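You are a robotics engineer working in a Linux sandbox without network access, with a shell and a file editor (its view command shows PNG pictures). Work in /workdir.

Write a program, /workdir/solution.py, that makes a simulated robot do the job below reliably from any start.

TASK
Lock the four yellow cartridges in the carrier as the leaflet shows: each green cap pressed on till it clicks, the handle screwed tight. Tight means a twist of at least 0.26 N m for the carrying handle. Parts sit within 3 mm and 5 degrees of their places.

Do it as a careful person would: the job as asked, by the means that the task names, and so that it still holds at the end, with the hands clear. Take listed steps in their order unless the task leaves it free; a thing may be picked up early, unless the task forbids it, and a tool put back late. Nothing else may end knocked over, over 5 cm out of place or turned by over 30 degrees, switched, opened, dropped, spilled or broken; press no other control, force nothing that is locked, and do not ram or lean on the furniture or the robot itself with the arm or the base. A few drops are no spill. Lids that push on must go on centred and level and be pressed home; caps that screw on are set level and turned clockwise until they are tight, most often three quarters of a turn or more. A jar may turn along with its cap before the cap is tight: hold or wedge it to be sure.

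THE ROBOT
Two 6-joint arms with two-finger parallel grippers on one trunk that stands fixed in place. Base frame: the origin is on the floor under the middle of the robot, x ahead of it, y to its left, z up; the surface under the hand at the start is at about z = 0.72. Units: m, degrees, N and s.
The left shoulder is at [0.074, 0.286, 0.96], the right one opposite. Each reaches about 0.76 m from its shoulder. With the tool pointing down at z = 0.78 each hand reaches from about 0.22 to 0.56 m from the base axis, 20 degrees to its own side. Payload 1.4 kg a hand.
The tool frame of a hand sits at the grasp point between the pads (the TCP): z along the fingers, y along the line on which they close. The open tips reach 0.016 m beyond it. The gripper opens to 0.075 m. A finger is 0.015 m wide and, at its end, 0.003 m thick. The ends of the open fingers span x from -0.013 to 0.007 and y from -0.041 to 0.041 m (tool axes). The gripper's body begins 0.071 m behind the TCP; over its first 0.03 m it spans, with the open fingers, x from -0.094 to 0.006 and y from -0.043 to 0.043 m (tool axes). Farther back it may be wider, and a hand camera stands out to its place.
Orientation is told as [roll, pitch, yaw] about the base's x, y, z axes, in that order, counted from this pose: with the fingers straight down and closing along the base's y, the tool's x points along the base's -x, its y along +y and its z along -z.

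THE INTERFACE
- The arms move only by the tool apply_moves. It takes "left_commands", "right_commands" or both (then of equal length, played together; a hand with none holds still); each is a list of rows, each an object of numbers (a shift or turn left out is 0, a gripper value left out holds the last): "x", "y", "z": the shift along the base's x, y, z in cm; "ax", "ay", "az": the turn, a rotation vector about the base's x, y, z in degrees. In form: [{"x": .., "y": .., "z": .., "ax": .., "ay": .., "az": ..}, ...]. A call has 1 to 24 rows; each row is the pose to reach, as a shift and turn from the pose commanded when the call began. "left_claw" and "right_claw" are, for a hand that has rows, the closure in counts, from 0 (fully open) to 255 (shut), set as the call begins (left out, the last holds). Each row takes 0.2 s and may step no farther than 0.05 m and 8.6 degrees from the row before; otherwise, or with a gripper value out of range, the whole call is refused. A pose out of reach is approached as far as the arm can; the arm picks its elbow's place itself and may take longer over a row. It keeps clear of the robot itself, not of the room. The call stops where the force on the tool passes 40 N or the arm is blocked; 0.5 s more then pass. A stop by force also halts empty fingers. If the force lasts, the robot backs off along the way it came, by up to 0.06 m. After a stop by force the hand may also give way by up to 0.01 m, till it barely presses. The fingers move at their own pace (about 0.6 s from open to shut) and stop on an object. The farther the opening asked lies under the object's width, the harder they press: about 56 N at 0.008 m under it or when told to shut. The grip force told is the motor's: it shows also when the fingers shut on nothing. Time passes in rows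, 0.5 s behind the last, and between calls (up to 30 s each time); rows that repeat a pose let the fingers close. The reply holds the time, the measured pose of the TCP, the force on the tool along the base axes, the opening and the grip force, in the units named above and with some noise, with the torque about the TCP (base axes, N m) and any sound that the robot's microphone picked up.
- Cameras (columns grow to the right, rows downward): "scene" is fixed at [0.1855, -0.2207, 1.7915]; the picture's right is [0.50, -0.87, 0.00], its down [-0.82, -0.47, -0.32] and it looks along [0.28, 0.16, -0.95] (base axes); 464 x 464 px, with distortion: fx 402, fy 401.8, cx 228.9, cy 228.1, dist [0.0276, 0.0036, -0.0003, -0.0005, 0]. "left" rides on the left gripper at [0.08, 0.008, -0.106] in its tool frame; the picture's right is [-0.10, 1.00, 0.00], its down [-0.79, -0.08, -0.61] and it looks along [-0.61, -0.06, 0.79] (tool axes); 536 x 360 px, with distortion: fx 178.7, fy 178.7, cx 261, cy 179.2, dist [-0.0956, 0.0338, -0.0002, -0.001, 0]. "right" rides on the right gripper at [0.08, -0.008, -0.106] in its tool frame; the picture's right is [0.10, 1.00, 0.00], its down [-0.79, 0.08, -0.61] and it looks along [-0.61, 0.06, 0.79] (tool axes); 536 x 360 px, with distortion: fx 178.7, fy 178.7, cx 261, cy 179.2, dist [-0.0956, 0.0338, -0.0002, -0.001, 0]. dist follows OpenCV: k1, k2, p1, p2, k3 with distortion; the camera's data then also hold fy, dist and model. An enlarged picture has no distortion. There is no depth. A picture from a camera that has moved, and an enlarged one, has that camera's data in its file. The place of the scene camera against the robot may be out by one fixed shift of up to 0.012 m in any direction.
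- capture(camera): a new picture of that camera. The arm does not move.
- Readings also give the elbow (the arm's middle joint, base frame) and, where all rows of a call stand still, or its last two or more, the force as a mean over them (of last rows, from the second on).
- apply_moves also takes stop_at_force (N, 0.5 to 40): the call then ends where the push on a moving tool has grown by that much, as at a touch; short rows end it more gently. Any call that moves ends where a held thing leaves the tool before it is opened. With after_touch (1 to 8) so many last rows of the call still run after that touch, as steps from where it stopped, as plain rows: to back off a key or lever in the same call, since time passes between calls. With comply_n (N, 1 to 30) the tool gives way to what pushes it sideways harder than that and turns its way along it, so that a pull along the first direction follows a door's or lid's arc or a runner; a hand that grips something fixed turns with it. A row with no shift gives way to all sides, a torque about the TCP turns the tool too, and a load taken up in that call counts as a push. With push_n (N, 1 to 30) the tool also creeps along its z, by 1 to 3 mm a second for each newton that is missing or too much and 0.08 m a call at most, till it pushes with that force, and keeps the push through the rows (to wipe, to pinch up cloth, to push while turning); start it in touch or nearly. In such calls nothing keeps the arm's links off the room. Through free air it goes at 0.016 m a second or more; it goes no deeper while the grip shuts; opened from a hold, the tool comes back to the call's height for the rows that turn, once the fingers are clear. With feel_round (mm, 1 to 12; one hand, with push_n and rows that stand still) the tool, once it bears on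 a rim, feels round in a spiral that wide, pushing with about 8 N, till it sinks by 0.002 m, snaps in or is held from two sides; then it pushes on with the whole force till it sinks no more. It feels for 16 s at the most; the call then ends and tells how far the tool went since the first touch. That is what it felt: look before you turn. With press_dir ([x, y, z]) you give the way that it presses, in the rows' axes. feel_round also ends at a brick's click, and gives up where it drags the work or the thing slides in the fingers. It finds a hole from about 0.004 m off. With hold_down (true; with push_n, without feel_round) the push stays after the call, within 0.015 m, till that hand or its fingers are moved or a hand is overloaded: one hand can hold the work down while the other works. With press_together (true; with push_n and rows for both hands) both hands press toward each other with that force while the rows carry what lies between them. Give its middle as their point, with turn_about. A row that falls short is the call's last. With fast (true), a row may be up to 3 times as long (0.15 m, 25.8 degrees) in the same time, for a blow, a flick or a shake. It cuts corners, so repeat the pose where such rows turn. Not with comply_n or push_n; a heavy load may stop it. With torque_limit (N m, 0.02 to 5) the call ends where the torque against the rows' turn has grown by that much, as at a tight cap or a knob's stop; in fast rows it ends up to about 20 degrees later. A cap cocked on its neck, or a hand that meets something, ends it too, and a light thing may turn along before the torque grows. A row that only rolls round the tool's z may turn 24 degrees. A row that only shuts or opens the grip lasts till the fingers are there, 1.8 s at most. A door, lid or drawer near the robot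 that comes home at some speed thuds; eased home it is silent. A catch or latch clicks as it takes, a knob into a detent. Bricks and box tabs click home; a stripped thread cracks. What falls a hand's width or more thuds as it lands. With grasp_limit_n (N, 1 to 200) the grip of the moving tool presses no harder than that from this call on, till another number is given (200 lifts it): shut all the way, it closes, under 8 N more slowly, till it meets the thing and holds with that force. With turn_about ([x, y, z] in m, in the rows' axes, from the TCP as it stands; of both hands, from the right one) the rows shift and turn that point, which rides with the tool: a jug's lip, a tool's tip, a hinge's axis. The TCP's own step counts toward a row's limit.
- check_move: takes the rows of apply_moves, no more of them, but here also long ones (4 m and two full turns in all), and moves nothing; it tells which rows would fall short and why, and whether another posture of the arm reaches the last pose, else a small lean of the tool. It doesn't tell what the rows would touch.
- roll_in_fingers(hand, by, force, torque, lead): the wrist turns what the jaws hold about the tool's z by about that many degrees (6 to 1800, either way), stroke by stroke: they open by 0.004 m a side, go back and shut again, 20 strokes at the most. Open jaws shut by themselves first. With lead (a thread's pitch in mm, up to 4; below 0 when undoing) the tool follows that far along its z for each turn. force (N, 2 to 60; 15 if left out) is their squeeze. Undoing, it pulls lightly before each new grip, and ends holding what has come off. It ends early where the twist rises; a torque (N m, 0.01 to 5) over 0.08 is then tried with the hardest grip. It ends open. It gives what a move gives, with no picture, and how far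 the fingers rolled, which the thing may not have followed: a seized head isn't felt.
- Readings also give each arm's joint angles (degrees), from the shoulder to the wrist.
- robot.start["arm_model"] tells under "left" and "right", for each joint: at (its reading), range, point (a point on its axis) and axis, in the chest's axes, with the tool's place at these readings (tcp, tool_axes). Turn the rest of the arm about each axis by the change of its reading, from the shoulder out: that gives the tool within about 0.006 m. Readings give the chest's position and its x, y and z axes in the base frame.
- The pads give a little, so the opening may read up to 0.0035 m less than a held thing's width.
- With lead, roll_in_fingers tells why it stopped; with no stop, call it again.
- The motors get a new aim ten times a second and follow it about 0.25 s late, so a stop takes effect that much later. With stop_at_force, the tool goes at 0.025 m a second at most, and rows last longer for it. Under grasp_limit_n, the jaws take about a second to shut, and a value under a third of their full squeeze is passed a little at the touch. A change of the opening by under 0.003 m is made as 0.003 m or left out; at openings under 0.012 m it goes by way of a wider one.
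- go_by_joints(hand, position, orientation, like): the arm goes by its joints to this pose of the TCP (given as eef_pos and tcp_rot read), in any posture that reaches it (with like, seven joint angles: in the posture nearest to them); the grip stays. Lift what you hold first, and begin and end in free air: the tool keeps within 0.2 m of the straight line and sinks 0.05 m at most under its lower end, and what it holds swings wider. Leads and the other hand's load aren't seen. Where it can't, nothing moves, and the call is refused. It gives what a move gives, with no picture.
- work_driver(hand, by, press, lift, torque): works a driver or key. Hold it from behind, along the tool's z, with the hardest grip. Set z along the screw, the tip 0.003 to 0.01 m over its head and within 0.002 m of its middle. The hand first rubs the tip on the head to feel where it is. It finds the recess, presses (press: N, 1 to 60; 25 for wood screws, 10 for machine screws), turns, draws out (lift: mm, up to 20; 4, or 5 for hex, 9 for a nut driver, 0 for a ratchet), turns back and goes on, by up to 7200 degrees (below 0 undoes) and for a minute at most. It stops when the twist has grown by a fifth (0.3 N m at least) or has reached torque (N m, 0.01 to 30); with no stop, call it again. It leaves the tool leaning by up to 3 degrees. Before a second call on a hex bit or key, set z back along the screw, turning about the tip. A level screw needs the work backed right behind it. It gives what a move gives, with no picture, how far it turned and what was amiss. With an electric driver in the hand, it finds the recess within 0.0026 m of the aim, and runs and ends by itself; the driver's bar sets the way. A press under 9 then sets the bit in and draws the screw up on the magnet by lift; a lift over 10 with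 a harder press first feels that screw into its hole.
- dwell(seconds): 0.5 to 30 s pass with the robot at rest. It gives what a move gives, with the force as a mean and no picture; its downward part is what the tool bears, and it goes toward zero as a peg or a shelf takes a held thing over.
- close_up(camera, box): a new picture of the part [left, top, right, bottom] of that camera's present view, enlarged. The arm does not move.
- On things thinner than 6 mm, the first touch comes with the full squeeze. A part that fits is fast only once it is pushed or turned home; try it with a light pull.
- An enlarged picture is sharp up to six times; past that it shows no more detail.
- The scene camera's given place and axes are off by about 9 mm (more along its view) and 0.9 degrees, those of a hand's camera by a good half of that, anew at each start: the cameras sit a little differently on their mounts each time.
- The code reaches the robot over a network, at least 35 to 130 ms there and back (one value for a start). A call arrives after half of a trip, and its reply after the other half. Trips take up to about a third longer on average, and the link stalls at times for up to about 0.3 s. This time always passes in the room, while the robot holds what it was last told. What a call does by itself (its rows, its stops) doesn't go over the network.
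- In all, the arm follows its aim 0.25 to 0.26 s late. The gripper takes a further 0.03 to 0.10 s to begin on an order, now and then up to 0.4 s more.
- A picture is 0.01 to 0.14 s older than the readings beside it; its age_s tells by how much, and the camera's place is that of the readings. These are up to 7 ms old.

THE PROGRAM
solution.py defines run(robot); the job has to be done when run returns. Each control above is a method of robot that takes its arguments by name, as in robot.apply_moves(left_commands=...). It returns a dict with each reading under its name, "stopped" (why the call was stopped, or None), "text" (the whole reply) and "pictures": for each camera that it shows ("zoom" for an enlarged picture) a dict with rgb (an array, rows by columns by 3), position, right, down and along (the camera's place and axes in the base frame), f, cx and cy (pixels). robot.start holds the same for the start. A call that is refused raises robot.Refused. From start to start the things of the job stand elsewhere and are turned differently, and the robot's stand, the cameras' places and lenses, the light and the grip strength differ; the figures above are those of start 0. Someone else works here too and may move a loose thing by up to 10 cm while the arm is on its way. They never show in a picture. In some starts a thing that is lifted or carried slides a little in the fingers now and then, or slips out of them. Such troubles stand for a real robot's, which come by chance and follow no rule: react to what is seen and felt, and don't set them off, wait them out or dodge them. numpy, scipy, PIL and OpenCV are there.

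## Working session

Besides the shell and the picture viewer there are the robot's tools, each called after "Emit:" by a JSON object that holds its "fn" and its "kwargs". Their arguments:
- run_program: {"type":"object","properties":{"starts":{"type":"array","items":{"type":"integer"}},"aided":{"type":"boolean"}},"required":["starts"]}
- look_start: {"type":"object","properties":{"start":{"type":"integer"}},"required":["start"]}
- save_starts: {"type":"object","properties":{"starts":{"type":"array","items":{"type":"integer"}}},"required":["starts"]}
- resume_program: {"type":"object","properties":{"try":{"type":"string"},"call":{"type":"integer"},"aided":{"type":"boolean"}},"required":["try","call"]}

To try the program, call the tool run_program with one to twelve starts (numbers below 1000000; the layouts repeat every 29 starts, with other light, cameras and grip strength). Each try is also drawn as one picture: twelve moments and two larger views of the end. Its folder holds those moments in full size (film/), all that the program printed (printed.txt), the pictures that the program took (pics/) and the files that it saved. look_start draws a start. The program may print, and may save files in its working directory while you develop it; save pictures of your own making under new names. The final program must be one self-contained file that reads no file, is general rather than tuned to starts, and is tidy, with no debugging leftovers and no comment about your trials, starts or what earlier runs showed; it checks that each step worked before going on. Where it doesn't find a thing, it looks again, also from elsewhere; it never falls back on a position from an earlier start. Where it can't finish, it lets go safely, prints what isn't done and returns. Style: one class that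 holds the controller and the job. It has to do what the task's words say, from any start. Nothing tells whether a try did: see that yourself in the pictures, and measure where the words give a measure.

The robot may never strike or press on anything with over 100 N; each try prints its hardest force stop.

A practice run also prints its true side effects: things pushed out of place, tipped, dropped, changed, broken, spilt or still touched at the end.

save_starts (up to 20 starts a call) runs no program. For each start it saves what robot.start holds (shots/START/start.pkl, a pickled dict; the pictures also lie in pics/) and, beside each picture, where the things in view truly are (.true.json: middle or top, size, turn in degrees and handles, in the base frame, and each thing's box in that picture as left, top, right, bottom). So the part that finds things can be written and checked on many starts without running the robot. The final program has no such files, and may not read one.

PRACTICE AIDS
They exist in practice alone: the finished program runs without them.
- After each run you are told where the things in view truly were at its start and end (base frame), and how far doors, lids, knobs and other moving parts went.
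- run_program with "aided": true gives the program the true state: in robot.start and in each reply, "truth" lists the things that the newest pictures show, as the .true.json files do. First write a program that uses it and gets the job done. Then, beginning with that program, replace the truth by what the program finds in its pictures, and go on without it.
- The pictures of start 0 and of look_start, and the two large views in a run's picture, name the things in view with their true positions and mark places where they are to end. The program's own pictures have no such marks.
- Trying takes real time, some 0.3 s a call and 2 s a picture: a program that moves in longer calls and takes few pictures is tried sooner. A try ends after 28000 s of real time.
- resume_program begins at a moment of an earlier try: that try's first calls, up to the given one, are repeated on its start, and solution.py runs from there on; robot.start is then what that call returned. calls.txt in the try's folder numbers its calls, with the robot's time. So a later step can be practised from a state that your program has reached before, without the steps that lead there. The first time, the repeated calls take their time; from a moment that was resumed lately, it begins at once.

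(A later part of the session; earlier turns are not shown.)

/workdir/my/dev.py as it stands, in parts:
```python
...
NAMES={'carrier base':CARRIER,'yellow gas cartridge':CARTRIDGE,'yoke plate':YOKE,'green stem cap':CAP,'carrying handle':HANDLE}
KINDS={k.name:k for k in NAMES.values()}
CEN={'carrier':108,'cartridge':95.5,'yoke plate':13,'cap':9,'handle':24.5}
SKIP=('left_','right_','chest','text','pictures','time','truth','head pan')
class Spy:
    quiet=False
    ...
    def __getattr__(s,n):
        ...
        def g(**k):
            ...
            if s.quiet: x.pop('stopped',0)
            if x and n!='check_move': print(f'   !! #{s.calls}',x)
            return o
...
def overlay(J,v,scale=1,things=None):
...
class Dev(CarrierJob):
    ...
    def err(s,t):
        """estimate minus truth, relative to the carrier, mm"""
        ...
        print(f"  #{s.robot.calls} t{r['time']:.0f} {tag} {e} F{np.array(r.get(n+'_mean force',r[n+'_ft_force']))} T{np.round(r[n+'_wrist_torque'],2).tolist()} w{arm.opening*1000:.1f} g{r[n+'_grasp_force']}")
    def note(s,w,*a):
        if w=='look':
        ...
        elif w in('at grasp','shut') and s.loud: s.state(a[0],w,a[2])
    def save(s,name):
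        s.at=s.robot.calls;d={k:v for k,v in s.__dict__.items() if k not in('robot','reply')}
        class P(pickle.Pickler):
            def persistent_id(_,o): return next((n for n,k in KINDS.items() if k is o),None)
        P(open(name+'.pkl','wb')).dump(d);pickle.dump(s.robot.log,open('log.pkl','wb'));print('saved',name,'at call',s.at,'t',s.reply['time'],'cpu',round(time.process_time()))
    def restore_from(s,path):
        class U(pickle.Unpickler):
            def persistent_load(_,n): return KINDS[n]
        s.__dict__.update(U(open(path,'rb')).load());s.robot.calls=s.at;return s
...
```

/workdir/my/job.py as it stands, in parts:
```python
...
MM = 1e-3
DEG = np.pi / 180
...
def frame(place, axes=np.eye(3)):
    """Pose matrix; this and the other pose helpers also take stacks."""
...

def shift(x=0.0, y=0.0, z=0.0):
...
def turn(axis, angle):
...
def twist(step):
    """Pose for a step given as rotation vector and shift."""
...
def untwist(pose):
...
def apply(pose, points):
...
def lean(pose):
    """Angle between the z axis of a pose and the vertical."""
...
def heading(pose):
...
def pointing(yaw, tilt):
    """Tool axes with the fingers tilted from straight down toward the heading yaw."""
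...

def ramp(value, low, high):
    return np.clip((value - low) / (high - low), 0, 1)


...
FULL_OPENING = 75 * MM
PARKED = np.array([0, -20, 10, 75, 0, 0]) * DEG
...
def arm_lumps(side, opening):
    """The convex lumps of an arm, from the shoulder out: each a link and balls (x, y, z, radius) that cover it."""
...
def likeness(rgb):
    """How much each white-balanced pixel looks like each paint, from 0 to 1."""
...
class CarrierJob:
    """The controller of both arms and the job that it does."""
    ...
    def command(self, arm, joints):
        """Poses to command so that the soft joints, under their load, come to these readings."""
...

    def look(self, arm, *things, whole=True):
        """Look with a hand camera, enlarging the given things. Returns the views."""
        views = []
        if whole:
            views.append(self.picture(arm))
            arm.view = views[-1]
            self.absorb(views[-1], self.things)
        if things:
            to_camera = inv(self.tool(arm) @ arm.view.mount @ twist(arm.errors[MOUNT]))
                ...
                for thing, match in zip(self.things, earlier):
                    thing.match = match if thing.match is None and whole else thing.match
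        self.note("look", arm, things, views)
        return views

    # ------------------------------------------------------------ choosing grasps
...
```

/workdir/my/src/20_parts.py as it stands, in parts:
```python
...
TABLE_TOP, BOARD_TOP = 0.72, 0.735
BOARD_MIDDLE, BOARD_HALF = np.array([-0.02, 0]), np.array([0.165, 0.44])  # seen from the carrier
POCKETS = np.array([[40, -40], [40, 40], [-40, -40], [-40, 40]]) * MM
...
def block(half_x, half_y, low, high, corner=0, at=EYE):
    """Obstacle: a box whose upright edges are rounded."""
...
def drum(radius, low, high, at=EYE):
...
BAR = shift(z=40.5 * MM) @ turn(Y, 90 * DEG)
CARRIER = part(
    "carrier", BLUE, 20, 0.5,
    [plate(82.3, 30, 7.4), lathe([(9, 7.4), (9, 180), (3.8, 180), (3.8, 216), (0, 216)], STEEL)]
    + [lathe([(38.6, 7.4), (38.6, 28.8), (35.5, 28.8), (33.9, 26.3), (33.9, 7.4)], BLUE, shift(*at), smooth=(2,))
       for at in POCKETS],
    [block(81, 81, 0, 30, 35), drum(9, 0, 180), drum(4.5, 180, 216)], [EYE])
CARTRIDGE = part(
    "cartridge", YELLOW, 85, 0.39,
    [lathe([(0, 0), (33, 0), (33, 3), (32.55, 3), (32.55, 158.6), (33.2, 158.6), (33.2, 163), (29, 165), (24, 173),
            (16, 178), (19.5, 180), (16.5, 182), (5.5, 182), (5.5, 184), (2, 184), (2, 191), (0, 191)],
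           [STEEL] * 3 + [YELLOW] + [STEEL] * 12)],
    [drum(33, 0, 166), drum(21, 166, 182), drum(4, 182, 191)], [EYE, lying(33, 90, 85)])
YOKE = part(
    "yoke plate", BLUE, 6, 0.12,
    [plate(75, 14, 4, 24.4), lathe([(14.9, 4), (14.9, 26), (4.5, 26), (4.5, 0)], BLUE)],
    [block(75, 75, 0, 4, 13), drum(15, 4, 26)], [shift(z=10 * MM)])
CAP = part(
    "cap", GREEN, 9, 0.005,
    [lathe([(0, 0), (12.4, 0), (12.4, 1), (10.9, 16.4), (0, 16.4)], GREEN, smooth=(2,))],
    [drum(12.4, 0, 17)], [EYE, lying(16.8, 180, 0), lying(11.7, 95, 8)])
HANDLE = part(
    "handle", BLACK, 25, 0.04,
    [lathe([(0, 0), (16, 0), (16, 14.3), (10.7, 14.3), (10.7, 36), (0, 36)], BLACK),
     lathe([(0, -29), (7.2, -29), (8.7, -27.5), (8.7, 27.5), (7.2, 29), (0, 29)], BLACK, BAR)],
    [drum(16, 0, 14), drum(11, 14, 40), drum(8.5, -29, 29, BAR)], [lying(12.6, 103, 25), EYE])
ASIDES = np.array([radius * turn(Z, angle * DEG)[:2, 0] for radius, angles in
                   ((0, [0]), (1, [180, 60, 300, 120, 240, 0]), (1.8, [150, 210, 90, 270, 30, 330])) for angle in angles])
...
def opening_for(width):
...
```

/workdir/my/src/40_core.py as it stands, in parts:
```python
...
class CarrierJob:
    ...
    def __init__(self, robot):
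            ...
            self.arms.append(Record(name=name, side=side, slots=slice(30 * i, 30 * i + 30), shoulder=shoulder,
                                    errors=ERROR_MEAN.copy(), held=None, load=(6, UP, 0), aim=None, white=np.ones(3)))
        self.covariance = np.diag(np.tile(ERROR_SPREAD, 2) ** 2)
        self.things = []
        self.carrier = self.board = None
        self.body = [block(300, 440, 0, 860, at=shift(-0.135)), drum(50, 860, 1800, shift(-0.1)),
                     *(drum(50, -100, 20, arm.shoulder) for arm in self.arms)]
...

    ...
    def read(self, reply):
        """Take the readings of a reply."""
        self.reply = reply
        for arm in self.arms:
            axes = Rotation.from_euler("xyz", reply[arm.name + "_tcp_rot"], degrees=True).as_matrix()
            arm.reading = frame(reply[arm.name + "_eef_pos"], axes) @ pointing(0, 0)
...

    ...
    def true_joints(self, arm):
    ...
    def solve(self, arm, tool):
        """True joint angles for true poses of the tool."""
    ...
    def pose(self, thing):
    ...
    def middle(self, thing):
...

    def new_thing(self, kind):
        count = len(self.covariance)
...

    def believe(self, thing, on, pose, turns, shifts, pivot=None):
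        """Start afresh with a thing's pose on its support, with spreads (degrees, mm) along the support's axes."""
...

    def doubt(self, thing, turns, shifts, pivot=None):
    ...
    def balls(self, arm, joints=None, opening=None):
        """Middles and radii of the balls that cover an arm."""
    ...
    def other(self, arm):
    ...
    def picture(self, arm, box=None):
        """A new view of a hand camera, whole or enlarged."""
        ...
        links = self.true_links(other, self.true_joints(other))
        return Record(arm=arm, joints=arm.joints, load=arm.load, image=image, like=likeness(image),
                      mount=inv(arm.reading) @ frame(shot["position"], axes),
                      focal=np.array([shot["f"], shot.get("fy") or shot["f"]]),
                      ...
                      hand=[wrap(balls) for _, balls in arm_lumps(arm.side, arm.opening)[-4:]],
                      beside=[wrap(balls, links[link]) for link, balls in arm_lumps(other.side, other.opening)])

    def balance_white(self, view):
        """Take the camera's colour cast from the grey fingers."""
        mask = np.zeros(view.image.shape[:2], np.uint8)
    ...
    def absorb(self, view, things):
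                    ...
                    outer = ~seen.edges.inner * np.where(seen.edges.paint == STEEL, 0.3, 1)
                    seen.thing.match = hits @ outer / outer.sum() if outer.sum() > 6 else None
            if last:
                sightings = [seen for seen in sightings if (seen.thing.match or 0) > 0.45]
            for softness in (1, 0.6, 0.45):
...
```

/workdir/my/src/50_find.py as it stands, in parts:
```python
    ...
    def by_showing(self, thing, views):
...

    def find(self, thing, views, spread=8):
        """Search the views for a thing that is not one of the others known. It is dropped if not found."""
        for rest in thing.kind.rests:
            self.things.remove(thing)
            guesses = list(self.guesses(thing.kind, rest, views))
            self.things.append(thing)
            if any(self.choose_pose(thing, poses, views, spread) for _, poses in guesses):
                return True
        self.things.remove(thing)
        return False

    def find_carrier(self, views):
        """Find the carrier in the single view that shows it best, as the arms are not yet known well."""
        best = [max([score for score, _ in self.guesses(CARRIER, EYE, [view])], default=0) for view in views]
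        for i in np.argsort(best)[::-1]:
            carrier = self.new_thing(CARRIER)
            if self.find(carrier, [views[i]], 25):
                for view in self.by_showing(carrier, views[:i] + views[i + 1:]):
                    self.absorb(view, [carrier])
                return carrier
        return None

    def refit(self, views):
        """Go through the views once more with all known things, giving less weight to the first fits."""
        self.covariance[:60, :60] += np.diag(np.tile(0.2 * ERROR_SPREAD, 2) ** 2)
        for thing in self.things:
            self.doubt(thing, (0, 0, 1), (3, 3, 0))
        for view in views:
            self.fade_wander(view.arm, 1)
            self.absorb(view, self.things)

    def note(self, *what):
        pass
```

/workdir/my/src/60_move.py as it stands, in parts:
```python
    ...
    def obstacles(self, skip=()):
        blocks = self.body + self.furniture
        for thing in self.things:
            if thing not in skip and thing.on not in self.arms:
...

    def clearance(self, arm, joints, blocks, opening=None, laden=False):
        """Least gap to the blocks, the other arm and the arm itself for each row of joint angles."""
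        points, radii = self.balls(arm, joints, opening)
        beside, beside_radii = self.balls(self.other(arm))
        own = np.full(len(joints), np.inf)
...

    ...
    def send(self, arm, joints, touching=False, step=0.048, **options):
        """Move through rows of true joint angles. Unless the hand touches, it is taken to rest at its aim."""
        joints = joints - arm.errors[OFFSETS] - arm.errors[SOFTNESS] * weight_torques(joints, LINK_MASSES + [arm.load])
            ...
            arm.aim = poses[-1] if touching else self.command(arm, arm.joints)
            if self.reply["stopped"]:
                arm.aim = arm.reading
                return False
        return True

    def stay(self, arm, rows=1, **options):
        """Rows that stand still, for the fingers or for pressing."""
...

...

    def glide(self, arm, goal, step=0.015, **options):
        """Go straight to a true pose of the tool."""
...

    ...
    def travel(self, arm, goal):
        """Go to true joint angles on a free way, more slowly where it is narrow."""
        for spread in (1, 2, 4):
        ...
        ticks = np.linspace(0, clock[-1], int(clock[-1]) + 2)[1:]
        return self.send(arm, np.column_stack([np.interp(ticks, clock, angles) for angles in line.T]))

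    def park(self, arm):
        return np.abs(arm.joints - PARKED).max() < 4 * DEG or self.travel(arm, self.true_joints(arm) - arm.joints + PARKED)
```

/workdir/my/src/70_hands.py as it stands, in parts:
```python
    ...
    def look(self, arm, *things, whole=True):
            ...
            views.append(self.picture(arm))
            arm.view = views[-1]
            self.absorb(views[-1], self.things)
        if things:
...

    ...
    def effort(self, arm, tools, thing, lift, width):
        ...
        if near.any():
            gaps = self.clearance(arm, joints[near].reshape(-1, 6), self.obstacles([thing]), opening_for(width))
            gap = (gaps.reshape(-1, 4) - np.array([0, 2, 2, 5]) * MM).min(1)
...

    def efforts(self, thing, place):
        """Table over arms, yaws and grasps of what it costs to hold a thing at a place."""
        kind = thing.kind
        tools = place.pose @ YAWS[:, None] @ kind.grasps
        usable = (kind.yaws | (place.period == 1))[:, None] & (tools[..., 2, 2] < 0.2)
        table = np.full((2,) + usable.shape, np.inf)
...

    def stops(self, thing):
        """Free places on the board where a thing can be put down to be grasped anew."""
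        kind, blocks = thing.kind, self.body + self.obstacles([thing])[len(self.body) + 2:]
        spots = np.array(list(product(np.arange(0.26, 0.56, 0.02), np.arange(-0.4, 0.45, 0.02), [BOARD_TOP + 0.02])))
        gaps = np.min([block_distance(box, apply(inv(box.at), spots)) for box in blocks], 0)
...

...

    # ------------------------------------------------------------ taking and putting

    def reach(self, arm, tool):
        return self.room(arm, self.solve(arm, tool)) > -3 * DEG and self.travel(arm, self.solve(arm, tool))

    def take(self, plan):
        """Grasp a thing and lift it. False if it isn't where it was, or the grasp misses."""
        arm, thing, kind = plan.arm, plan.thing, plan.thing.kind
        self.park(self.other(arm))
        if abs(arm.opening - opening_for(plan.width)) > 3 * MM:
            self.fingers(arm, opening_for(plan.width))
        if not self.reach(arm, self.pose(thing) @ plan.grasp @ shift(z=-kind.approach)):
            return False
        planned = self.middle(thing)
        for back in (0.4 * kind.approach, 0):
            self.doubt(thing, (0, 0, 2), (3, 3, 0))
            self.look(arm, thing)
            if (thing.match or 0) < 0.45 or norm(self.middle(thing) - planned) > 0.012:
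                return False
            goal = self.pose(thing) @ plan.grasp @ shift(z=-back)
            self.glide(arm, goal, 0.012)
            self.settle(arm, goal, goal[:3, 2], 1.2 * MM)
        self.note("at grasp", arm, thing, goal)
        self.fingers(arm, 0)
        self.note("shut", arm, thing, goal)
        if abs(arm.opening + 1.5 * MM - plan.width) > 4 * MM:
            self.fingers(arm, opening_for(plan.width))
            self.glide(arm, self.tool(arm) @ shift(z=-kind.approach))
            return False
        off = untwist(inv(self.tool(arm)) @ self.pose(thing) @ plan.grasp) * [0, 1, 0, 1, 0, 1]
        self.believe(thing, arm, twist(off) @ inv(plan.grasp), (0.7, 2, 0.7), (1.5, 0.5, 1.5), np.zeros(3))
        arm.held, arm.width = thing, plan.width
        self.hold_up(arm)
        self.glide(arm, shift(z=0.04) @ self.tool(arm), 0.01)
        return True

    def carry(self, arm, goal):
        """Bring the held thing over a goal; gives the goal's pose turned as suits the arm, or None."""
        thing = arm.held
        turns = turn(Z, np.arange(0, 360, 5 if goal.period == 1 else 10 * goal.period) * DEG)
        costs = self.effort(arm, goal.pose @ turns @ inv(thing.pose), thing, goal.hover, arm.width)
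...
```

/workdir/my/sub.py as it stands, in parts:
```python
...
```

```bash
cd /workdir/my
cp -r src src_v1; python3 - <<'EOF'
from sub import *
# ---- core
sub('40_core.py','''        self.things = []
        self.carrier = self.board = None
''','''        self.things, self.lost = [], []
        for kind in [CARRIER] + [CARTRIDGE] * 4 + [YOKE] + [CAP] * 4 + [HANDLE]:
            count = len(self.covariance)
            self.covariance = np.pad(self.covariance, (0, 6))
            self.lost.append(Record(slots=slice(count, count + 6), kind=kind, pose=EYE, on=None,
                                    seat=None, match=None, zone=[]))
        self.carrier, self.board = self.lost[0], None
        self.clicked, self.screwed, self.tight = False, 0, False
''')
cut('40_core.py','    def new_thing(self, kind):','    def believe(','')
sub('40_core.py','''        self.reply = reply
''','''        self.reply = reply
        self.clicked |= any(sound in (reply.get("heard") or "") for sound in ("snap", "click"))
''')
sub('40_core.py','''held=None, load=(6, UP, 0), aim=None, white=np.ones(3)))''','''load=(6, UP, 0), aim=None, held=None, width=0,
                                    white=np.ones(3), view=None))''')
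sub('40_core.py','''                    seen.thing.match = hits @ outer / outer.sum() if outer.sum() > 6 else None
''','''                    seen.thing.match = hits @ outer / outer.sum() if outer.sum() > 6 else None
                    seen.thing.shown = outer.sum()
''')
sub('40_core.py','seat=None, match=None, zone=[]','seat=None, match=None, shown=0, zone=[]')
# ---- find
cut('50_find.py','    def find(self, thing, views, spread=8):','    def refit(','''    def find(self, thing, views, spread=8):
        """Search the views for a lost thing, among what isn't one of the known things."""
        for rest in thing.kind.rests:
            guesses = list(self.guesses(thing.kind, rest, views))
            self.things.append(thing)
            if any(self.choose_pose(thing, poses, views, spread) for _, poses in guesses):
                self.lost.remove(thing)
                return True
            self.things.remove(thing)
        return False

    def find_all(self, views):
        failed = set()
        for thing in list(self.lost):
            if thing.kind.name not in failed and not self.find(thing, views):
                failed.add(thing.kind.name)

    def find_carrier(self, views):
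        """Find the carrier in the single view that shows it best, as the arms are not yet known well."""
        best = [max([score for score, _ in self.guesses(CARRIER, EYE, [view])], default=0) for view in views]
        for i in np.argsort(best)[::-1]:
            if self.find(self.carrier, [views[i]], 25):
                for view in self.by_showing(self.carrier, views[:i] + views[i + 1:]):
                    self.absorb(view, [self.carrier])
                return True
        return False

    def lose(self, thing):
        """Give up a thing's pose, and keep clear of where it may be now."""
        height = np.ptp(thing.kind.skin[:, 2]) / MM
        thing.zone = [drum(100 + np.abs(thing.kind.skin[:, :2]).max() / MM, 0, height,
                           shift(*self.middle(thing)[:2], BOARD_TOP))]
        thing.on = thing.seat = None
        self.things.remove(thing)
        self.lost.append(thing)

''')
# ---- move
sub('60_move.py','''        blocks = self.body + self.furniture
''','''        blocks = self.body + self.furniture + [box for thing in self.lost for box in thing.zone]
''')
sub('60_move.py','''    def clearance(self, arm, joints, blocks, opening=None, laden=False):
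        """Least gap to the blocks, the other arm and the arm itself for each row of joint angles."""''','''    def clearance(self, arm, joints, blocks, opening=None, laden=False, other=None):
        """Least gap to the blocks, the other arm and the arm itself for each row of joint angles."""''')
sub('60_move.py','self.balls(self.other(arm))','self.balls(self.other(arm), other)')
sub('60_move.py','''            if self.reply["stopped"]:
                arm.aim = arm.reading
                return False
        return True
''','''            stopped = self.reply["stopped"]
            if stopped:
                arm.aim = arm.reading
            self.check_hold(arm)
            if stopped and not touching:
                raise RuntimeError(f"the {arm.name} arm was {stopped}")
            if stopped:
                return stopped
        return None

    def check_hold(self, arm):
        if arm.held and arm.opening < 0.5 * arm.width:
            thing, arm.held = arm.held, None
            self.lose(thing)
            self.bear(arm, 0)
            raise RuntimeError(f"the {thing.kind.name} slipped out of the fingers")
''')
sub('60_move.py','''        """Move through rows of true joint angles. Unless the hand touches, it is taken to rest at its aim."""''','''        """Move through rows of true joint angles. A hand that touches something may be stopped; gives the reason."""''')
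cut('60_move.py','    def stay(self','    def glide(','''    def fingers(self, arm, opening):
        closure = round(255 * (1 - np.clip(opening / FULL_OPENING, 0, 1)))
        self.read(self.robot.apply_moves(**{arm.name + "_commands": [{"x": 0.0}], arm.name + "_claw": closure}))

''')
sub('60_move.py','''        """Go to true joint angles on a free way, more slowly where it is narrow."""''','''        """Go to true joint angles on a free way, more slowly where it is narrow. False if there is none."""''')
sub('60_move.py','''        return self.send(arm, np.column_stack([np.interp(ticks, clock, angles) for angles in line.T]))
''','''        self.send(arm, np.column_stack([np.interp(ticks, clock, angles) for angles in line.T]))
        return True

    def reach(self, arm, tool):
        return self.room(arm, self.solve(arm, tool)) > -3 * DEG and self.travel(arm, self.solve(arm, tool))
''')
# ---- parts
s=open('src/20_parts.py').read()
s+='''


def seats(kind, places, height, hover, entry, within, spacing):
    """Give a part its seats on the carrier, and the heights over them at which it hovers, first touches and sits."""
    kind.seats = [shift(*place, height * MM) for place in places]
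    kind.hover, kind.entry, kind.within, kind.spacing = np.array([hover, entry, within, spacing]) * MM


seats(CARTRIDGE, POCKETS, 7.4, 36, 22, 3, 1.5)
seats(YOKE, [(0, 0)], 180, 48, 37, 3, 1.5)
seats(CAP, POCKETS, 189, 24, 11, 3.5, 1.2)
seats(HANDLE, [(0, 0)], 211, 17, 5, 2.5, 1.2)
THREAD_PITCH, THREAD_LENGTH = 1.25 * MM, 5 * MM
SNUG_TORQUE, TIGHT_TORQUE = 0.35, 0.6  # N m; well over the 0.26 asked for, as the joints' friction blurs them
'''
open('src/20_parts.py','w').write(s)
# ---- hands
sub('70_hands.py','''self.obstacles([thing]), opening_for(width))''','''self.obstacles([thing]), opening_for(width), other=PARKED)''')
cut('70_hands.py','    # ------------------------------------------------------------ taking and putting',None,'''    # ------------------------------------------------------------ taking and putting

    def sees(self, thing):
        return (thing.match or 0) > 0.45

    def approach(self, arm, thing, grasp, width):
        """Bring the open fingers round a thing, looking at it on the way."""
        kind = thing.kind
        self.park(self.other(arm))
        if abs(arm.opening - opening_for(width)) > 3 * MM:
            self.fingers(arm, opening_for(width))
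        if not self.reach(arm, self.pose(thing) @ grasp @ shift(z=-kind.approach)):
            raise RuntimeError(f"no free way to the {kind.name}")
        planned = self.middle(thing)
        for back in (0.4 * kind.approach, 0):
            if thing.on is None:
                self.doubt(thing, (0, 0, 2), (3, 3, 0))
            self.look(arm, thing)
            if thing.on is None and not self.sees(thing):
                self.lose(thing)
            if thing in self.lost or norm(self.middle(thing) - planned) > 0.012:
                raise RuntimeError(f"the {kind.name} isn't where it was")
            goal = self.pose(thing) @ grasp @ shift(z=-back)
            self.glide(arm, goal, 0.012)
            self.settle(arm, goal, goal[:3, 2], 1.2 * MM)
        self.note("at grasp", arm, thing, goal)

    def take(self, plan):
        """Grasp a thing and lift it."""
        arm, thing = plan.arm, plan.thing
        self.note("plan", plan)
        self.approach(arm, thing, plan.grasp, plan.width)
        self.fingers(arm, 0)
        if abs(arm.opening + 1.5 * MM - plan.width) > 4 * MM:
            self.draw_back(arm, thing, opening_for(plan.width))
            self.lose(thing)
            raise RuntimeError(f"the fingers missed the {thing.kind.name}")
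        off = untwist(inv(self.tool(arm)) @ self.pose(thing) @ plan.grasp) * [0, 1, 0, 1, 0, 1]
        self.believe(thing, arm, twist(off) @ inv(plan.grasp), (0.7, 2, 0.7), (1.5, 0.5, 1.5), np.zeros(3))
        arm.held, arm.width = thing, plan.width
        self.hold_up(arm)
        self.glide(arm, shift(z=0.04) @ self.tool(arm), 0.01)
        self.inspect(arm)

    def inspect(self, arm, slide=1.0):
        """See how the held thing sits in the fingers now, as it may have slid."""
        for scale in (slide, 4):
            self.doubt(arm.held, np.array([0.3, 2, 0.3]) * scale, np.array([2, 0.1, 2]) * scale, np.zeros(3))
            self.look(arm, arm.held)
            if self.sees(arm.held):
                break

    def carry(self, arm, goal):
        """Bring the held thing over a goal; gives the turn about the thing's axis that suits the arm there."""
        thing = arm.held
        turns = turn(Z, np.arange(0, 360, 5 if goal.period == 1 else 10 * goal.period) * DEG)
        costs = self.effort(arm, goal.pose @ turns @ inv(thing.pose), thing, goal.hover, arm.width)
        for i in np.argsort(costs)[:3]:
            if np.isfinite(costs[i]) and self.reach(arm, self.over(arm, goal.pose @ turns[i], goal.hover)):
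                self.inspect(arm)
                return turns[i]
        return None

    def over(self, arm, seat, height=0):
        """Pose of the tool that holds its thing at a height over a seat."""
        return shift(z=height) @ seat @ inv(arm.held.pose)

    def height(self, arm, seat):
        return (self.pose(arm.held) - seat)[2, 3]

    def lean_on(self, arm, force):
        """From the next move on, set the held thing's weight down and press it down with a force."""
        self.bear(arm, -force, arm.held.pose[:3, 3])

    def hold_up(self, arm):
        self.bear(arm, 9.81 * arm.held.kind.mass, apply(arm.held.pose, arm.held.kind.middle)[0])

    def descend(self, arm, seat, within):
        """Lower the held thing in short steps, with a light push where it lags. False if it catches."""
        while True:
            before = self.height(arm, seat)
            self.hold_up(arm)
            self.glide(arm, self.over(arm, seat, max(before - 7 * MM, -3 * MM)), 0.003, touching=True)
            self.note("sink", arm, seat)
            if within < self.height(arm, seat) < before - 2 * MM:
                continue
            self.lean_on(arm, 2.5)
            self.glide(arm, self.over(arm, seat, self.height(arm, seat)), 0.003, touching=True)
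            self.note("sunk", arm, seat)
            if not within < self.height(arm, seat) < before - 2.5 * MM:
                return self.height(arm, seat) <= within

    def sink(self, arm, seat):
        """Lower the held thing into a seat on the carrier. Where it catches, lift it and aim a little aside."""
        kind = arm.held.kind
        for aside in ASIDES * kind.spacing:
            self.hold_up(arm)
            self.glide(arm, self.over(arm, self.pose(self.carrier) @ seat, kind.entry + 8 * MM), 0.005, touching=True)
            self.doubt(self.carrier, (0, 0, 0.3), (0.5, 0.5, 0))
            self.inspect(arm, 0.4)
            spot = shift(*aside) @ self.pose(self.carrier) @ seat
            self.glide(arm, self.over(arm, spot, kind.entry + 4 * MM), 0.004)
            self.settle(arm, self.over(arm, spot, kind.entry + 2 * MM))
            if self.descend(arm, spot, kind.within):
                return
        raise RuntimeError(f"the {kind.name} doesn't go into its seat")

    def draw_back(self, arm, thing, opening):
        tool = self.tool(arm)
        self.fingers(arm, opening)
        self.glide(arm, tool @ shift(z=-thing.kind.approach), 0.012)

    def let_go(self, arm, on, pose):
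        """Take the load off the hand, open it and draw back from a thing that should now have a pose on a support."""
        thing = arm.held
        self.bear(arm, 0)
        self.glide(arm, self.tool(arm), 0.008, touching=True)
        arm.held = None
        self.believe(thing, on, pose, (2, 2, 2), (2, 2, 2))
        self.draw_back(arm, thing, arm.width + 0.014)
        self.look(arm, thing)

    def put_down(self, arm, stop):
        """Set the held thing down on the board. False if the arm can't bring it there."""
        thing, spin = arm.held, self.carry(arm, stop)
        if spin is None:
            return False
        self.glide(arm, self.over(arm, stop.pose @ spin, 7 * MM), 0.006)
        self.descend(arm, stop.pose @ spin, -3 * MM)
        self.let_go(arm, None, stop.pose @ spin)
        if not self.sees(thing):
            self.lose(thing)
        return True
''')
sub('70_hands.py','''        kind, blocks = thing.kind, self.body + self.obstacles([thing])[len(self.body) + 2:]
''','''        kind = thing.kind
        blocks = [box for box in self.obstacles([thing]) if box.at[2, 3] + box.half[2] > BOARD_TOP + 5 * MM]
''')
open('src/80_job.py','w').write('''
    # ------------------------------------------------------------ finding everything

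    def survey(self):
        """Look over the table from above, find the parts and note what stands around them."""
        for arm in self.arms:
            self.balance_white(self.picture(arm))
            self.send(arm, self.true_joints(arm) + np.outer([0.3, 0.6, 1], [0, -5, -3, -6, 0, 0]) * DEG)
        self.furniture.append(block(600, 50, 0, 2000, at=shift(0.4, -0.52)))
        views = []
        for arm in self.arms:
            for joints in OUTLOOKS:
                views += self.view_from(arm, joints * [arm.side, 1, 1, 1, arm.side, arm.side])
        if not self.find_carrier(views):
            for view in self.further_views(np.array([0.43, 0])):
                views.append(view)
                if self.find_carrier([view]):
                    break
            else:
                raise RuntimeError("the carrier can't be seen")
        self.board = self.carrier.pose @ shift(*BOARD_MIDDLE)
        self.find_all(views)
        self.refit(views)
        self.board = self.carrier.pose @ shift(*BOARD_MIDDLE)
        self.furniture = [Record(half=box.half, corner=box.corner, at=self.board @ box.at) for box in SURROUNDINGS]

    def view_from(self, arm, joints):
        """A list with the view from these joint angles; empty if the arm can't get there."""
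        return [self.picture(arm)] if self.park(self.other(arm)) and self.travel(arm, joints) else []

    def further_views(self, centre):
        """Views of a spot on the table from several sides, then of other spots, the nearest first."""
        spots = np.array(list(product((0.28, 0.48, 0.66), (-0.38, -0.13, 0.13, 0.38))))
        ways = pointing(*np.array(list(product(range(-120, 121, 20), range(0, 61, 15)))).T * DEG)
        used = np.zeros((1, 3))
        for spot in [centre] * 3 + list(spots[np.argsort(norm(spots - centre, axis=1))]):
            tools = shift(*spot, BOARD_TOP) @ ways @ shift(-0.02, 0, -np.array([[0.24], [0.3], [0.38]]))
            tools = tools[tools[..., 2, 3] > 0.95]
            merits = []
            for arm in self.arms:
                joints = self.solve(arm, tools)
                fine = (self.room(arm, joints) > 0) & (self.clearance(arm, joints, self.obstacles(), other=PARKED) > 0.02)
                new = np.minimum(cdist(tools[:, :3, 3], used).min(1), 0.15)
                merits.append(np.where(fine, 2 * new - norm(tools[:, :3, 3] - [*spot, BOARD_TOP], axis=1), -np.inf))
            side, best = np.unravel_index(np.argmax(merits), np.shape(merits))
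            if np.isfinite(merits[side][best]):
                used = np.vstack([used, tools[best, :3, 3]])
                yield from self.view_from(self.arms[side], self.solve(self.arms[side], tools[best]))

    def search(self):
        """Look from more and more places until no part is lost."""
        zones = [box.at[:2, 3] for thing in self.lost for box in thing.zone]
        views = []
        for view in self.further_views(zones[0] if zones else self.board[:2, 3]):
            self.absorb(view, self.things)
            views.append(view)
            self.find_all(views[-3:])
            self.note("search", view)
            if not self.lost:
                break
        for thing in self.lost:
            thing.zone = []

    # ------------------------------------------------------------ the steps of the leaflet

    def of_kind(self, kind):
        return [thing for thing in self.things if thing.kind is kind]

    def loose(self, kind):
        return [thing for thing in self.of_kind(kind) if thing.seat is None]

    def free_seats(self, kind):
        return [seat for seat in kind.seats if all(thing.seat is not seat for thing in self.of_kind(kind))]

    def clear_the_way(self):
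        """Move small parts away from the carrier that the hands couldn't get at once it is full."""
        for thing in self.loose(CAP) + self.loose(HANDLE):
            if norm((self.pose(thing) - self.carrier.pose)[:2, 3]) < 0.25:
                things, furniture = self.things, self.furniture
                self.things = [other for other in things if other.kind is CAP or other is thing]
                self.furniture = furniture + [block(81, 81, 0, 30, 35, self.carrier.pose),
                                              block(75, 75, 0, 200, 20, self.carrier.pose)]
                later = self.efforts(thing, Record(pose=self.pose(thing), hover=0.03, period=thing.kind.period))
                self.things = things
                stops = self.stops(thing) if (later + thing.kind.costs).min() > 3.5 else []
                self.furniture = furniture
                plan = self.plan(thing, stops) if stops else None
                if plan and plan.cost < np.inf:
                    self.take(plan)
                    self.set_aside(plan.arm, plan.goal)

    def set_aside(self, arm, *wanted):
        if not any(self.put_down(arm, stop) for stop in [*wanted, *self.stops(arm.held)]):
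            raise RuntimeError(f"no place to set the {arm.held.kind.name} down")

    def fetch(self, kind, seats):
        """Bring a loose part over one of the seats, grasping it anew on the way if need be."""
        for _ in range(4):
            goals = [Record(pose=self.carrier.pose @ seat, seat=seat, hover=kind.hover, period=kind.period % 18 or 1)
                     for seat in seats]
            plans = [self.plan(thing, goals) for thing in self.loose(kind)]
            if all(plan.cost > 7 for plan in plans):
                plans += [self.plan(thing, goals, self.stops(thing)) for thing in self.loose(kind)]
            plan = min(plans, key=lambda plan: plan.cost, default=None)
            if plan is None or plan.cost == np.inf:
                raise RuntimeError(f"no {kind.name} can be {'grasped' if plans else 'seen'}")
            self.take(plan)
            if plan.goal.seat is None:
                self.set_aside(plan.arm, plan.goal)
                continue
            for goal in [plan.goal] + [goal for goal in goals if goal is not plan.goal]:
                spin = self.carry(plan.arm, goal)
                if spin is not None:
                    return plan.arm, goal.seat, spin
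            self.set_aside(plan.arm)
        raise RuntimeError(f"the {kind.name} can't be brought to its seat")

    def fit(self, kind, seats):
        """Put one more part of a kind into one of the seats, and see that it sits there."""
        arm, seat, spin = self.fetch(kind, seats)
        thing, self.clicked = arm.held, False
        self.sink(arm, seat @ spin)
        if kind is CAP:
            self.press(arm, self.carrier.pose @ seat @ spin)
        self.let_go(arm, self.carrier, seat @ spin)
        if not self.sees(thing):
            self.lose(thing)
            raise RuntimeError(f"the {kind.name} didn't stay in its seat")
        if norm((thing.pose - seat)[:3, 3]) > 4 * MM or lean(thing.pose) > 5 * DEG:
            self.believe(thing, None, self.pose(thing), (1, 1, 1), (1, 1, 1))
            raise RuntimeError(f"the {kind.name} doesn't sit right")
        self.believe(thing, self.carrier, seat @ turn(Z, heading(thing.pose)), (0.3, 0.3, 1), (0.7, 0.7, 0.4))
        thing.seat = seat
        self.note("seated", thing)

    def press(self, arm, seat):
        """Press the held cap down harder and harder until it clicks."""
        for force in range(6, 47, 4):
            self.lean_on(arm, force)
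            self.glide(arm, self.over(arm, seat, self.height(arm, seat)), 0.006, touching=True)
            self.note("press", arm, seat)
            if self.clicked:
                return
        raise RuntimeError("the cap doesn't click")

    def round_handle(self, handle, headings, tilt):
        """Poses of the tool at the handle's bar, with the fingers tilted toward these headings."""
        return shift(*(self.pose(handle) @ BAR)[:3, 3]) @ pointing(headings, tilt) @ shift(z=-7 * MM)

    def choose_sweep(self, handle):
        """The arm, tilt and last heading that best allow quarter turns of the handle, and a bit more."""
        headings, sweeps = np.arange(-150, 151, 5) * DEG, []
        for arm, tilt in product(self.arms, np.array([40, 50, 60, 70]) * DEG):
            costs = self.effort(arm, self.round_handle(handle, headings, tilt), handle, 0.01, FULL_OPENING)
            sweeps += [(costs[i:i + 24].mean() + 0.1 * tilt, arm, tilt, headings[i + 5]) for i in range(len(costs) - 23)]
        cost, *sweep = min(sweeps, key=lambda sweep: sweep[0])
        if cost == np.inf:
            raise RuntimeError("no arm can turn the handle")
        return sweep

    def swing(self, arm, handle, tilt, end, step, **options):
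        """Swing the hand round the stud to a heading. Gives the reason if it is stopped."""
        start = heading(self.tool(arm) @ turn(Z, -90 * DEG)) - 180 * DEG
        start = end + (start - end + 90 * DEG) % (2 * np.pi) - 90 * DEG if start > end else start
        headings = np.linspace(start, end, int(abs(end - start) / step) + 2)[1:]
        return self.send(arm, self.solve(arm, self.round_handle(handle, headings, tilt)), **options)

    def screw_tight(self, handle):
        """Turn the handle by quarter turns, holding its bar by the ends and by the sides in turn."""
        pass

    def work(self):
        """Do whatever the leaflet still asks for, in its order."""
        if self.board is None:
            self.survey()
        for kind in (CARTRIDGE, YOKE, CAP, HANDLE):
            while self.free_seats(kind):
                if self.lost:
                    self.search()
                seats = self.free_seats(kind)
                if kind is CARTRIDGE:
                    self.clear_the_way()
                    seats = [seat for seat in seats if seat[0, 3] == seats[0][0, 3]]  # the far pockets first
                self.fit(kind, seats)
        self.screw_tight(*self.of_kind(HANDLE))
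''')
sub('20_parts.py','''THREAD_PITCH,''','''SURROUNDINGS = [block(1000, 1000, -100, -15), block(*BOARD_HALF / MM, -15, 0),  # table and board
                block(8, 87, 0, 12, at=shift(-0.019, -0.335)), block(8, 87, 0, 12, at=shift(0.119, -0.335)),  # rails
                block(100, 270, -20, 290, at=shift(0.185, -0.22) @ turn(Y, 20 * DEG) @ shift(0.1)),  # leaflet
                block(600, 50, 0, 2000, at=shift(y=-0.545))]  # wall
THREAD_PITCH,''')
sub('40_core.py','''        return Record(arm=arm, joints=arm.joints, load=arm.load, image=image, like=likeness(image),
                      mount''','''        view = Record(arm=arm, joints=arm.joints, load=arm.load, image=image, like=likeness(image),
                      mount''')
sub('40_core.py','''for link, balls in arm_lumps(other.side, other.opening)])
''','''for link, balls in arm_lumps(other.side, other.opening)])
        arm.view = view if box is None else arm.view
        return view
''')
sub('70_hands.py','''            arm.view = views[-1]
''','')
EOF
```

```text
(no output)
```

```bash
cd /workdir/my; python3 - <<'EOF'
from sub import *
sub('10_head.py','''def ramp(''','''def bearing(tool):
    """The heading toward which the fingers are tilted."""
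    return np.arctan2(-tool[0, 1], tool[1, 1])


def ramp(''')
cut('80_job.py','    def swing(self',None,'''    def swing(self, arm, handle, tilt, end, pace, **options):
        """Swing the hand round the stud to a heading. Gives the reason if it is stopped."""
        start = bearing(self.tool(arm))
        headings = np.linspace(start, end, int(abs(end - start) / pace) + 2)[1:]
        return self.send(arm, self.solve(arm, self.round_handle(handle, headings, tilt)), **options)

    def tighten(self, arm, handle, tilt):
        """The last twist, made while pressing down so that the carrier doesn't turn along. True if it is tight."""
        axis = (inv(self.tool(arm)) @ self.pose(handle))[:3, 3]
        self.bear(arm, -1, axis)
        give = norm((self.command(arm, arm.joints) - arm.reading)[:3, 3])
        self.bear(arm, -min(10, 0.065 / give), axis)  # with more give the robot would stop as if blocked
        tight = False
        if not self.swing(arm, handle, tilt, bearing(self.tool(arm)), DEG, touching=True, step=0.008):
            stopped = self.swing(arm, handle, tilt, bearing(self.tool(arm)) - 22 * DEG, DEG,
                                 touching=True, torque_limit=TIGHT_TORQUE)
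            tight = "torque" in (stopped or "") or self.reply[arm.name + "_wrist_torque"][2] > TIGHT_TORQUE
            self.note("tighten", arm, handle, stopped)
        self.bear(arm, 0)
        self.swing(arm, handle, tilt, bearing(self.tool(arm)), DEG, touching=True, step=0.02)
        return tight

    def screw_tight(self, handle):
        """Screw the handle down by quarter turns, holding its bar by the ends and by the sides in turn."""
        arm, tilt, end = self.choose_sweep(handle)
        jams = 0
        for stroke in range(30):
            start = end + 5 * DEG + (heading(self.pose(handle)) - end - 5 * DEG) % (90 * DEG)
            if stroke == 0:
                self.approach(arm, handle, inv(self.pose(handle)) @ self.round_handle(handle, start, tilt), FULL_OPENING)
            else:
                self.swing(arm, handle, tilt, start, 7.5 * DEG)
                self.doubt(self.carrier, (0, 0, 1), (1, 1, 0))
                self.look(arm)
                goal = self.round_handle(handle, start, tilt)
                self.settle(arm, goal, goal[:3, 2], MM)
            self.fingers(arm, 0)
            start, gripped = bearing(self.tool(arm)), 14 * MM < arm.opening < 62 * MM
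            stopped = gripped and self.swing(arm, handle, tilt, end, 5 * DEG, touching=True, torque_limit=SNUG_TORQUE)
            if stopped and self.screwed > 0.7 * THREAD_LENGTH:
                self.tight = self.tighten(arm, handle, tilt)
            self.note("stroke", arm, handle, stopped)
            now = bearing(self.tool(arm))
            self.screwed = min(THREAD_LENGTH, self.screwed + THREAD_PITCH * (start - now) / (360 * DEG))
            bar = now + round((heading(self.pose(handle)) - start) / (90 * DEG)) * 90 * DEG - heading(self.carrier.pose)
            self.believe(handle, self.carrier, handle.seat @ shift(z=-self.screwed) @ turn(Z, bar), (0.2, 0.2, 3), (0.2, 0.2, 1))
            jams += bool(stopped)
            if self.tight or jams > 3 or not gripped:
                break
            self.fingers(arm, FULL_OPENING)
        self.draw_back(arm, handle, FULL_OPENING)
        self.look(arm, handle)
        if not gripped:
            self.lose(handle)
        if not self.tight:
            raise RuntimeError("the handle doesn't get tight")

    # ------------------------------------------------------------ the whole job

    def work(self):
        """Do whatever the leaflet still asks for, in its order."""
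        if self.board is None:
            self.survey()
        for kind in LEAFLET:
            while self.free_seats(kind):
                if self.lost:
                    self.search()
                seats = self.free_seats(kind)
                if kind is CARTRIDGE:
                    self.clear_the_way()
                    seats = [seat for seat in seats if seat[0, 3] == seats[0][0, 3]]  # the far pockets first
                self.fit(kind, seats)
        self.screw_tight(*self.of_kind(HANDLE))

    def recover(self):
        """After a setback, get the hands free and look again."""
        for arm in self.arms:
            if arm.held:
                self.hold_up(arm)
                self.glide(arm, shift(z=arm.held.kind.hover) @ self.tool(arm), 0.008, touching=True)
                self.inspect(arm)
                self.set_aside(arm)
            elif self.board is not None and np.abs(arm.joints - PARKED).max() > 4 * DEG:
                self.bear(arm, 0)
                self.look(arm)

    def undone(self):
        missing = [f"{len(self.free_seats(kind))} x {kind.name} not fitted" for kind in LEAFLET if self.free_seats(kind)]
        return missing + ([] if self.tight else ["handle not tight"])

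    def attempt(self, *steps):
        try:
            for step in steps:
                step()
        except (RuntimeError, self.robot.Refused) as setback:
            print("Setback:", setback)
            self.note("setback")
            return False
        return True

    def finish(self):
        for arm in self.arms:
            self.park(arm)

    def run(self):
        if not (self.attempt(self.work) or any(self.attempt(self.recover, self.work) for _ in range(MOST_SETBACKS))):
            self.attempt(self.recover)
        self.attempt(self.finish)
        print("Not done: " + ", ".join(self.undone()) if self.undone() else "Done: all parts fitted, handle tight.")


def run(robot):
    CarrierJob(robot).run()
''')
sub('20_parts.py','THREAD_PITCH,','''LEAFLET = (CARTRIDGE, YOKE, CAP, HANDLE)
MOST_SETBACKS = 14
THREAD_PITCH,''')
sub('80_job.py','''        thing, self.clicked = arm.held, False
''','''        thing, self.clicked, self.screwed = arm.held, False, 0
''')
sub('70_hands.py','''            self.absorb(views[-1], self.things)
        if things:''','''            self.review(views[-1])
        if things:''')
sub('70_hands.py','''    def look(self, arm, *things, whole=True):
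        """Look with a hand camera, enlarging the given things. Returns the views."""
        views = []
        if whole:
            views.append(self.picture(arm))
            self.review(views[-1])
''','''    def review(self, view):
        """Learn from a view. Loose things that it plainly doesn't show at their places are sought in it anew."""
        self.absorb(view, self.things)
        for thing in list(self.things):
            if thing.on is None and thing is not self.carrier and thing.match is not None and thing.match < 0.15 and thing.shown > 15:
                self.note("gone", thing)
                self.lose(thing)
        matches = [(thing, thing.match) for thing in self.things]
        self.find_all([view])
        for thing, match in matches:
            thing.match = match

    def look(self, arm, *things):
        """Look with a hand camera, and once more enlarged at the given things."""
        views = [self.picture(arm)]
        self.review(views[0])
        things = [thing for thing in things if thing in self.things]
''')
sub('70_hands.py',"thing.match is None and whole else","thing.match is None else")
sub('70_hands.py','''        self.note("look", arm, things, views)
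        return views
''','''        self.note("look", arm, things, views)
''')
sub('70_hands.py','''        matches = [(thing, thing.match) for thing in self.things]
        self.find_all([view])
        for thing, match in matches:
            thing.match = match
''','''        self.find_all([view])
''')
sub('80_job.py','''            self.absorb(view, self.things)
            views.append(view)
            self.find_all(views[-3:])
''','''            self.review(view)
            views.append(view)
            self.find_all(views[-3:])
''')
sub('50_find.py','''        thing.on = thing.seat = None
        self.things.remove(thing)
        self.lost.append(thing)
''','''        thing.on = thing.seat = thing.match = None
        self.things.remove(thing)
        self.lost.append(thing)
''')
sub('50_find.py','''        height = np.ptp(thing.kind.skin[:, 2]) / MM
''','''        if thing in self.lost:
            return
        height = np.ptp(thing.kind.skin[:, 2]) / MM
''')
# dev hooks
cut('dev.py','    def note(s,w,*a):','    def save(','''    def true_of(s,t):
        c=apply(s.pose(t),np.array([0,0,CEN[t.kind.name]/1000]))[0]
        o=[o for o in s.robot.truth or [] if NAMES.get(o['name']) is t.kind]
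        return min(o,key=lambda o:norm(c-o['centre'])) if o else None
    def note(s,w,*a):
        n=f"#{s.robot.calls} t{s.reply['time']:.0f}" if hasattr(s,'reply') else ''
        if w=='look':
            arm,things,views=a
            if s.pics:
                for i,v in enumerate(views): cv2.imwrite(f'o{s.robot.calls-len(views)+i+1:04d}.jpg',overlay(s,v)[...,::-1])
            log(f'  {n} look',*[f"{t.kind.name} m{-1 if t.match is None else t.match:.2f} {s.err(t)}" for t in things],*[f'BAD {t.kind.name} {t.match:.2f}/{t.shown:.0f}' for t in s.things if t.match is not None and t.match<0.45 and t not in things and t.on is None])
        elif w in('sink','sunk','press'):
            d=inv(frame(a[1][:3,3]))@s.pose(a[0].held);r=s.reply;m=a[0].name
            log(f"   {n} {w} at{d[:3,3]*1000} lean{d[:2,2]/DEG} F{np.array(r[m+'_ft_force'])}")
        elif w=='at grasp': log(f"  {n} at grasp miss{(s.tool(a[0])-a[2])[:3,3]*1000}")
        elif w=='plan':
            p=a[0];log(f"{n} PLAN {p.thing.kind.name} at{s.middle(p.thing)*1000} {p.arm.name} cost {p.cost:.1f} w{p.width*1000:.0f} tilt {180-lean(p.grasp)/DEG:.0f} -> {'seat' if p.goal.seat is not None else 'stop'}{p.goal.pose[:3,3]*1000} lean {lean(p.goal.pose)/DEG:.0f}")
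        elif w=='seated': log(f"{n} SEATED {a[0].kind.name} {s.err(a[0])}");s.save(f'at{s.robot.calls:04d}')
        elif w in('stroke','tighten'):
            r=s.reply;m=a[0].name;log(f"  {n} {w} w{a[0].opening*1000:.1f} T{r[m+'_wrist_torque'][2]} F{r[m+'_ft_force']} {(a[2] or '')[:60]} {s.err(a[1])} car {[o['yaw'] for o in s.robot.truth or [] if 'base' in o['name']]}")
        elif w=='gone': log(f"{n} GONE {a[0].kind.name} {a[0].match:.2f}/{a[0].shown:.0f} {s.err(a[0])}")
        elif w=='search':
            log(f"{n} SEARCH lost {[t.kind.name for t in s.lost]}");cv2.imwrite(f'o{s.robot.calls:04d}.jpg',overlay(s,a[0])[...,::-1])
        elif w=='setback': log(f"{n} SETBACK",sys.exc_info()[1])
    def survey(s):
        super().survey();log('SURVEY',[t.kind.name for t in s.lost]);s.save(f'at{s.robot.calls:04d}')
''')
sub('dev.py','class Spy:','''def log(*a):
    with open('log.txt','a') as f: print(*a,file=f)
class Spy:''')
sub('dev.py',"print(f'   !! #{s.calls}',x)","log(f'   !! #{s.calls}',x)")
sub('dev.py',"print('saved',name,'at call',s.at,'t',s.reply['time'],'cpu',round(time.process_time()))","log('saved',name,'cpu',round(time.process_time()))")
sub('dev.py',"s.at=s.robot.calls;d={k:v for k,v in s.__dict__.items() if k not in('robot','reply')}","s.at=s.robot.calls;d={k:v for k,v in s.__dict__.items() if k not in('robot','reply')}\n        d['arms']=s.arms")
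sub('dev.py',"return next((n for n,k in KINDS.items() if k is o),None)","return next((n for n,k in KINDS.items() if k is o),None) or next(((n,i) for n,k in KINDS.items() for i,x in enumerate(getattr(k,'seats',())) if x is o),None)")
sub('dev.py',"def persistent_load(_,n): return KINDS[n]","def persistent_load(_,n): return KINDS[n] if isinstance(n,str) else KINDS[n[0]].seats[n[1]]")
EOF
python3 build.py; sed -n '/def look/,/choosing grasps/p' job.py; cat > run_all.py <<'EOF'
import sys; sys.path.insert(0,'/workdir/my')
from dev import *
def run(robot):
    J=Dev(robot)
    try: J.run()
    finally: J.save('end')
EOF
cp run_all.py /workdir/solution.py; python3 -c "import dev"; python3 -m pyflakes job.py 2>&1 | head
```

```text
1626 lines
    def look(self, arm, *things):
        """Look with a hand camera, and once more enlarged at the given things."""
        views = [self.picture(arm)]
        self.review(views[0])
        things = [thing for thing in things if thing in self.things]
        if things:
            to_camera = inv(self.tool(arm) @ arm.view.mount @ twist(arm.errors[MOUNT]))
            points = np.vstack([apply(to_camera @ self.pose(thing), thing.kind.skin) for thing in things])
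            pixels = project(arm.view, points).clip(0, arm.view.image.shape[1::-1])
            size = np.array(arm.view.image.shape[1::-1])
            share = np.clip(((np.ptp(pixels, axis=0) + 24) / size).max(), 0.55 * MM * arm.view.focal[0] / points[:, 2].mean() / 2, 1)
            corner = np.clip((pixels.min(0) + pixels.max(0) - share * size) / 2, 0, (1 - share) * size)
            if share < 0.8:
                earlier = [thing.match for thing in self.things]
                views.append(self.picture(arm, [*corner, *(corner + max(share, 1 / 6) * size)]))
                self.absorb(views[-1], self.things)
                for thing, match in zip(self.things, earlier):
                    thing.match = match if thing.match is None else thing.match
        self.note("look", arm, things, views)

    # ------------------------------------------------------------ choosing grasps
python3.13: No module named pyflakes
```

```bash
cd /workdir/my; cat > sm.sh <<'EOF'
#!/bin/bash
# summary of runs: sm.sh 025 [pattern]
for d in /workdir/runs/$1*; do echo "== $d"; grep -E "${2:-SEATED|SETBACK|GONE|SEARCH|SURVEY|!!|tighten|PLAN}" $d/log.txt | cut -c1-${3:-150}; tail -3 $d/printed.txt | cut -c1-200; done
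EOF
chmod +x sm.sh
```

```text
(no output)
```

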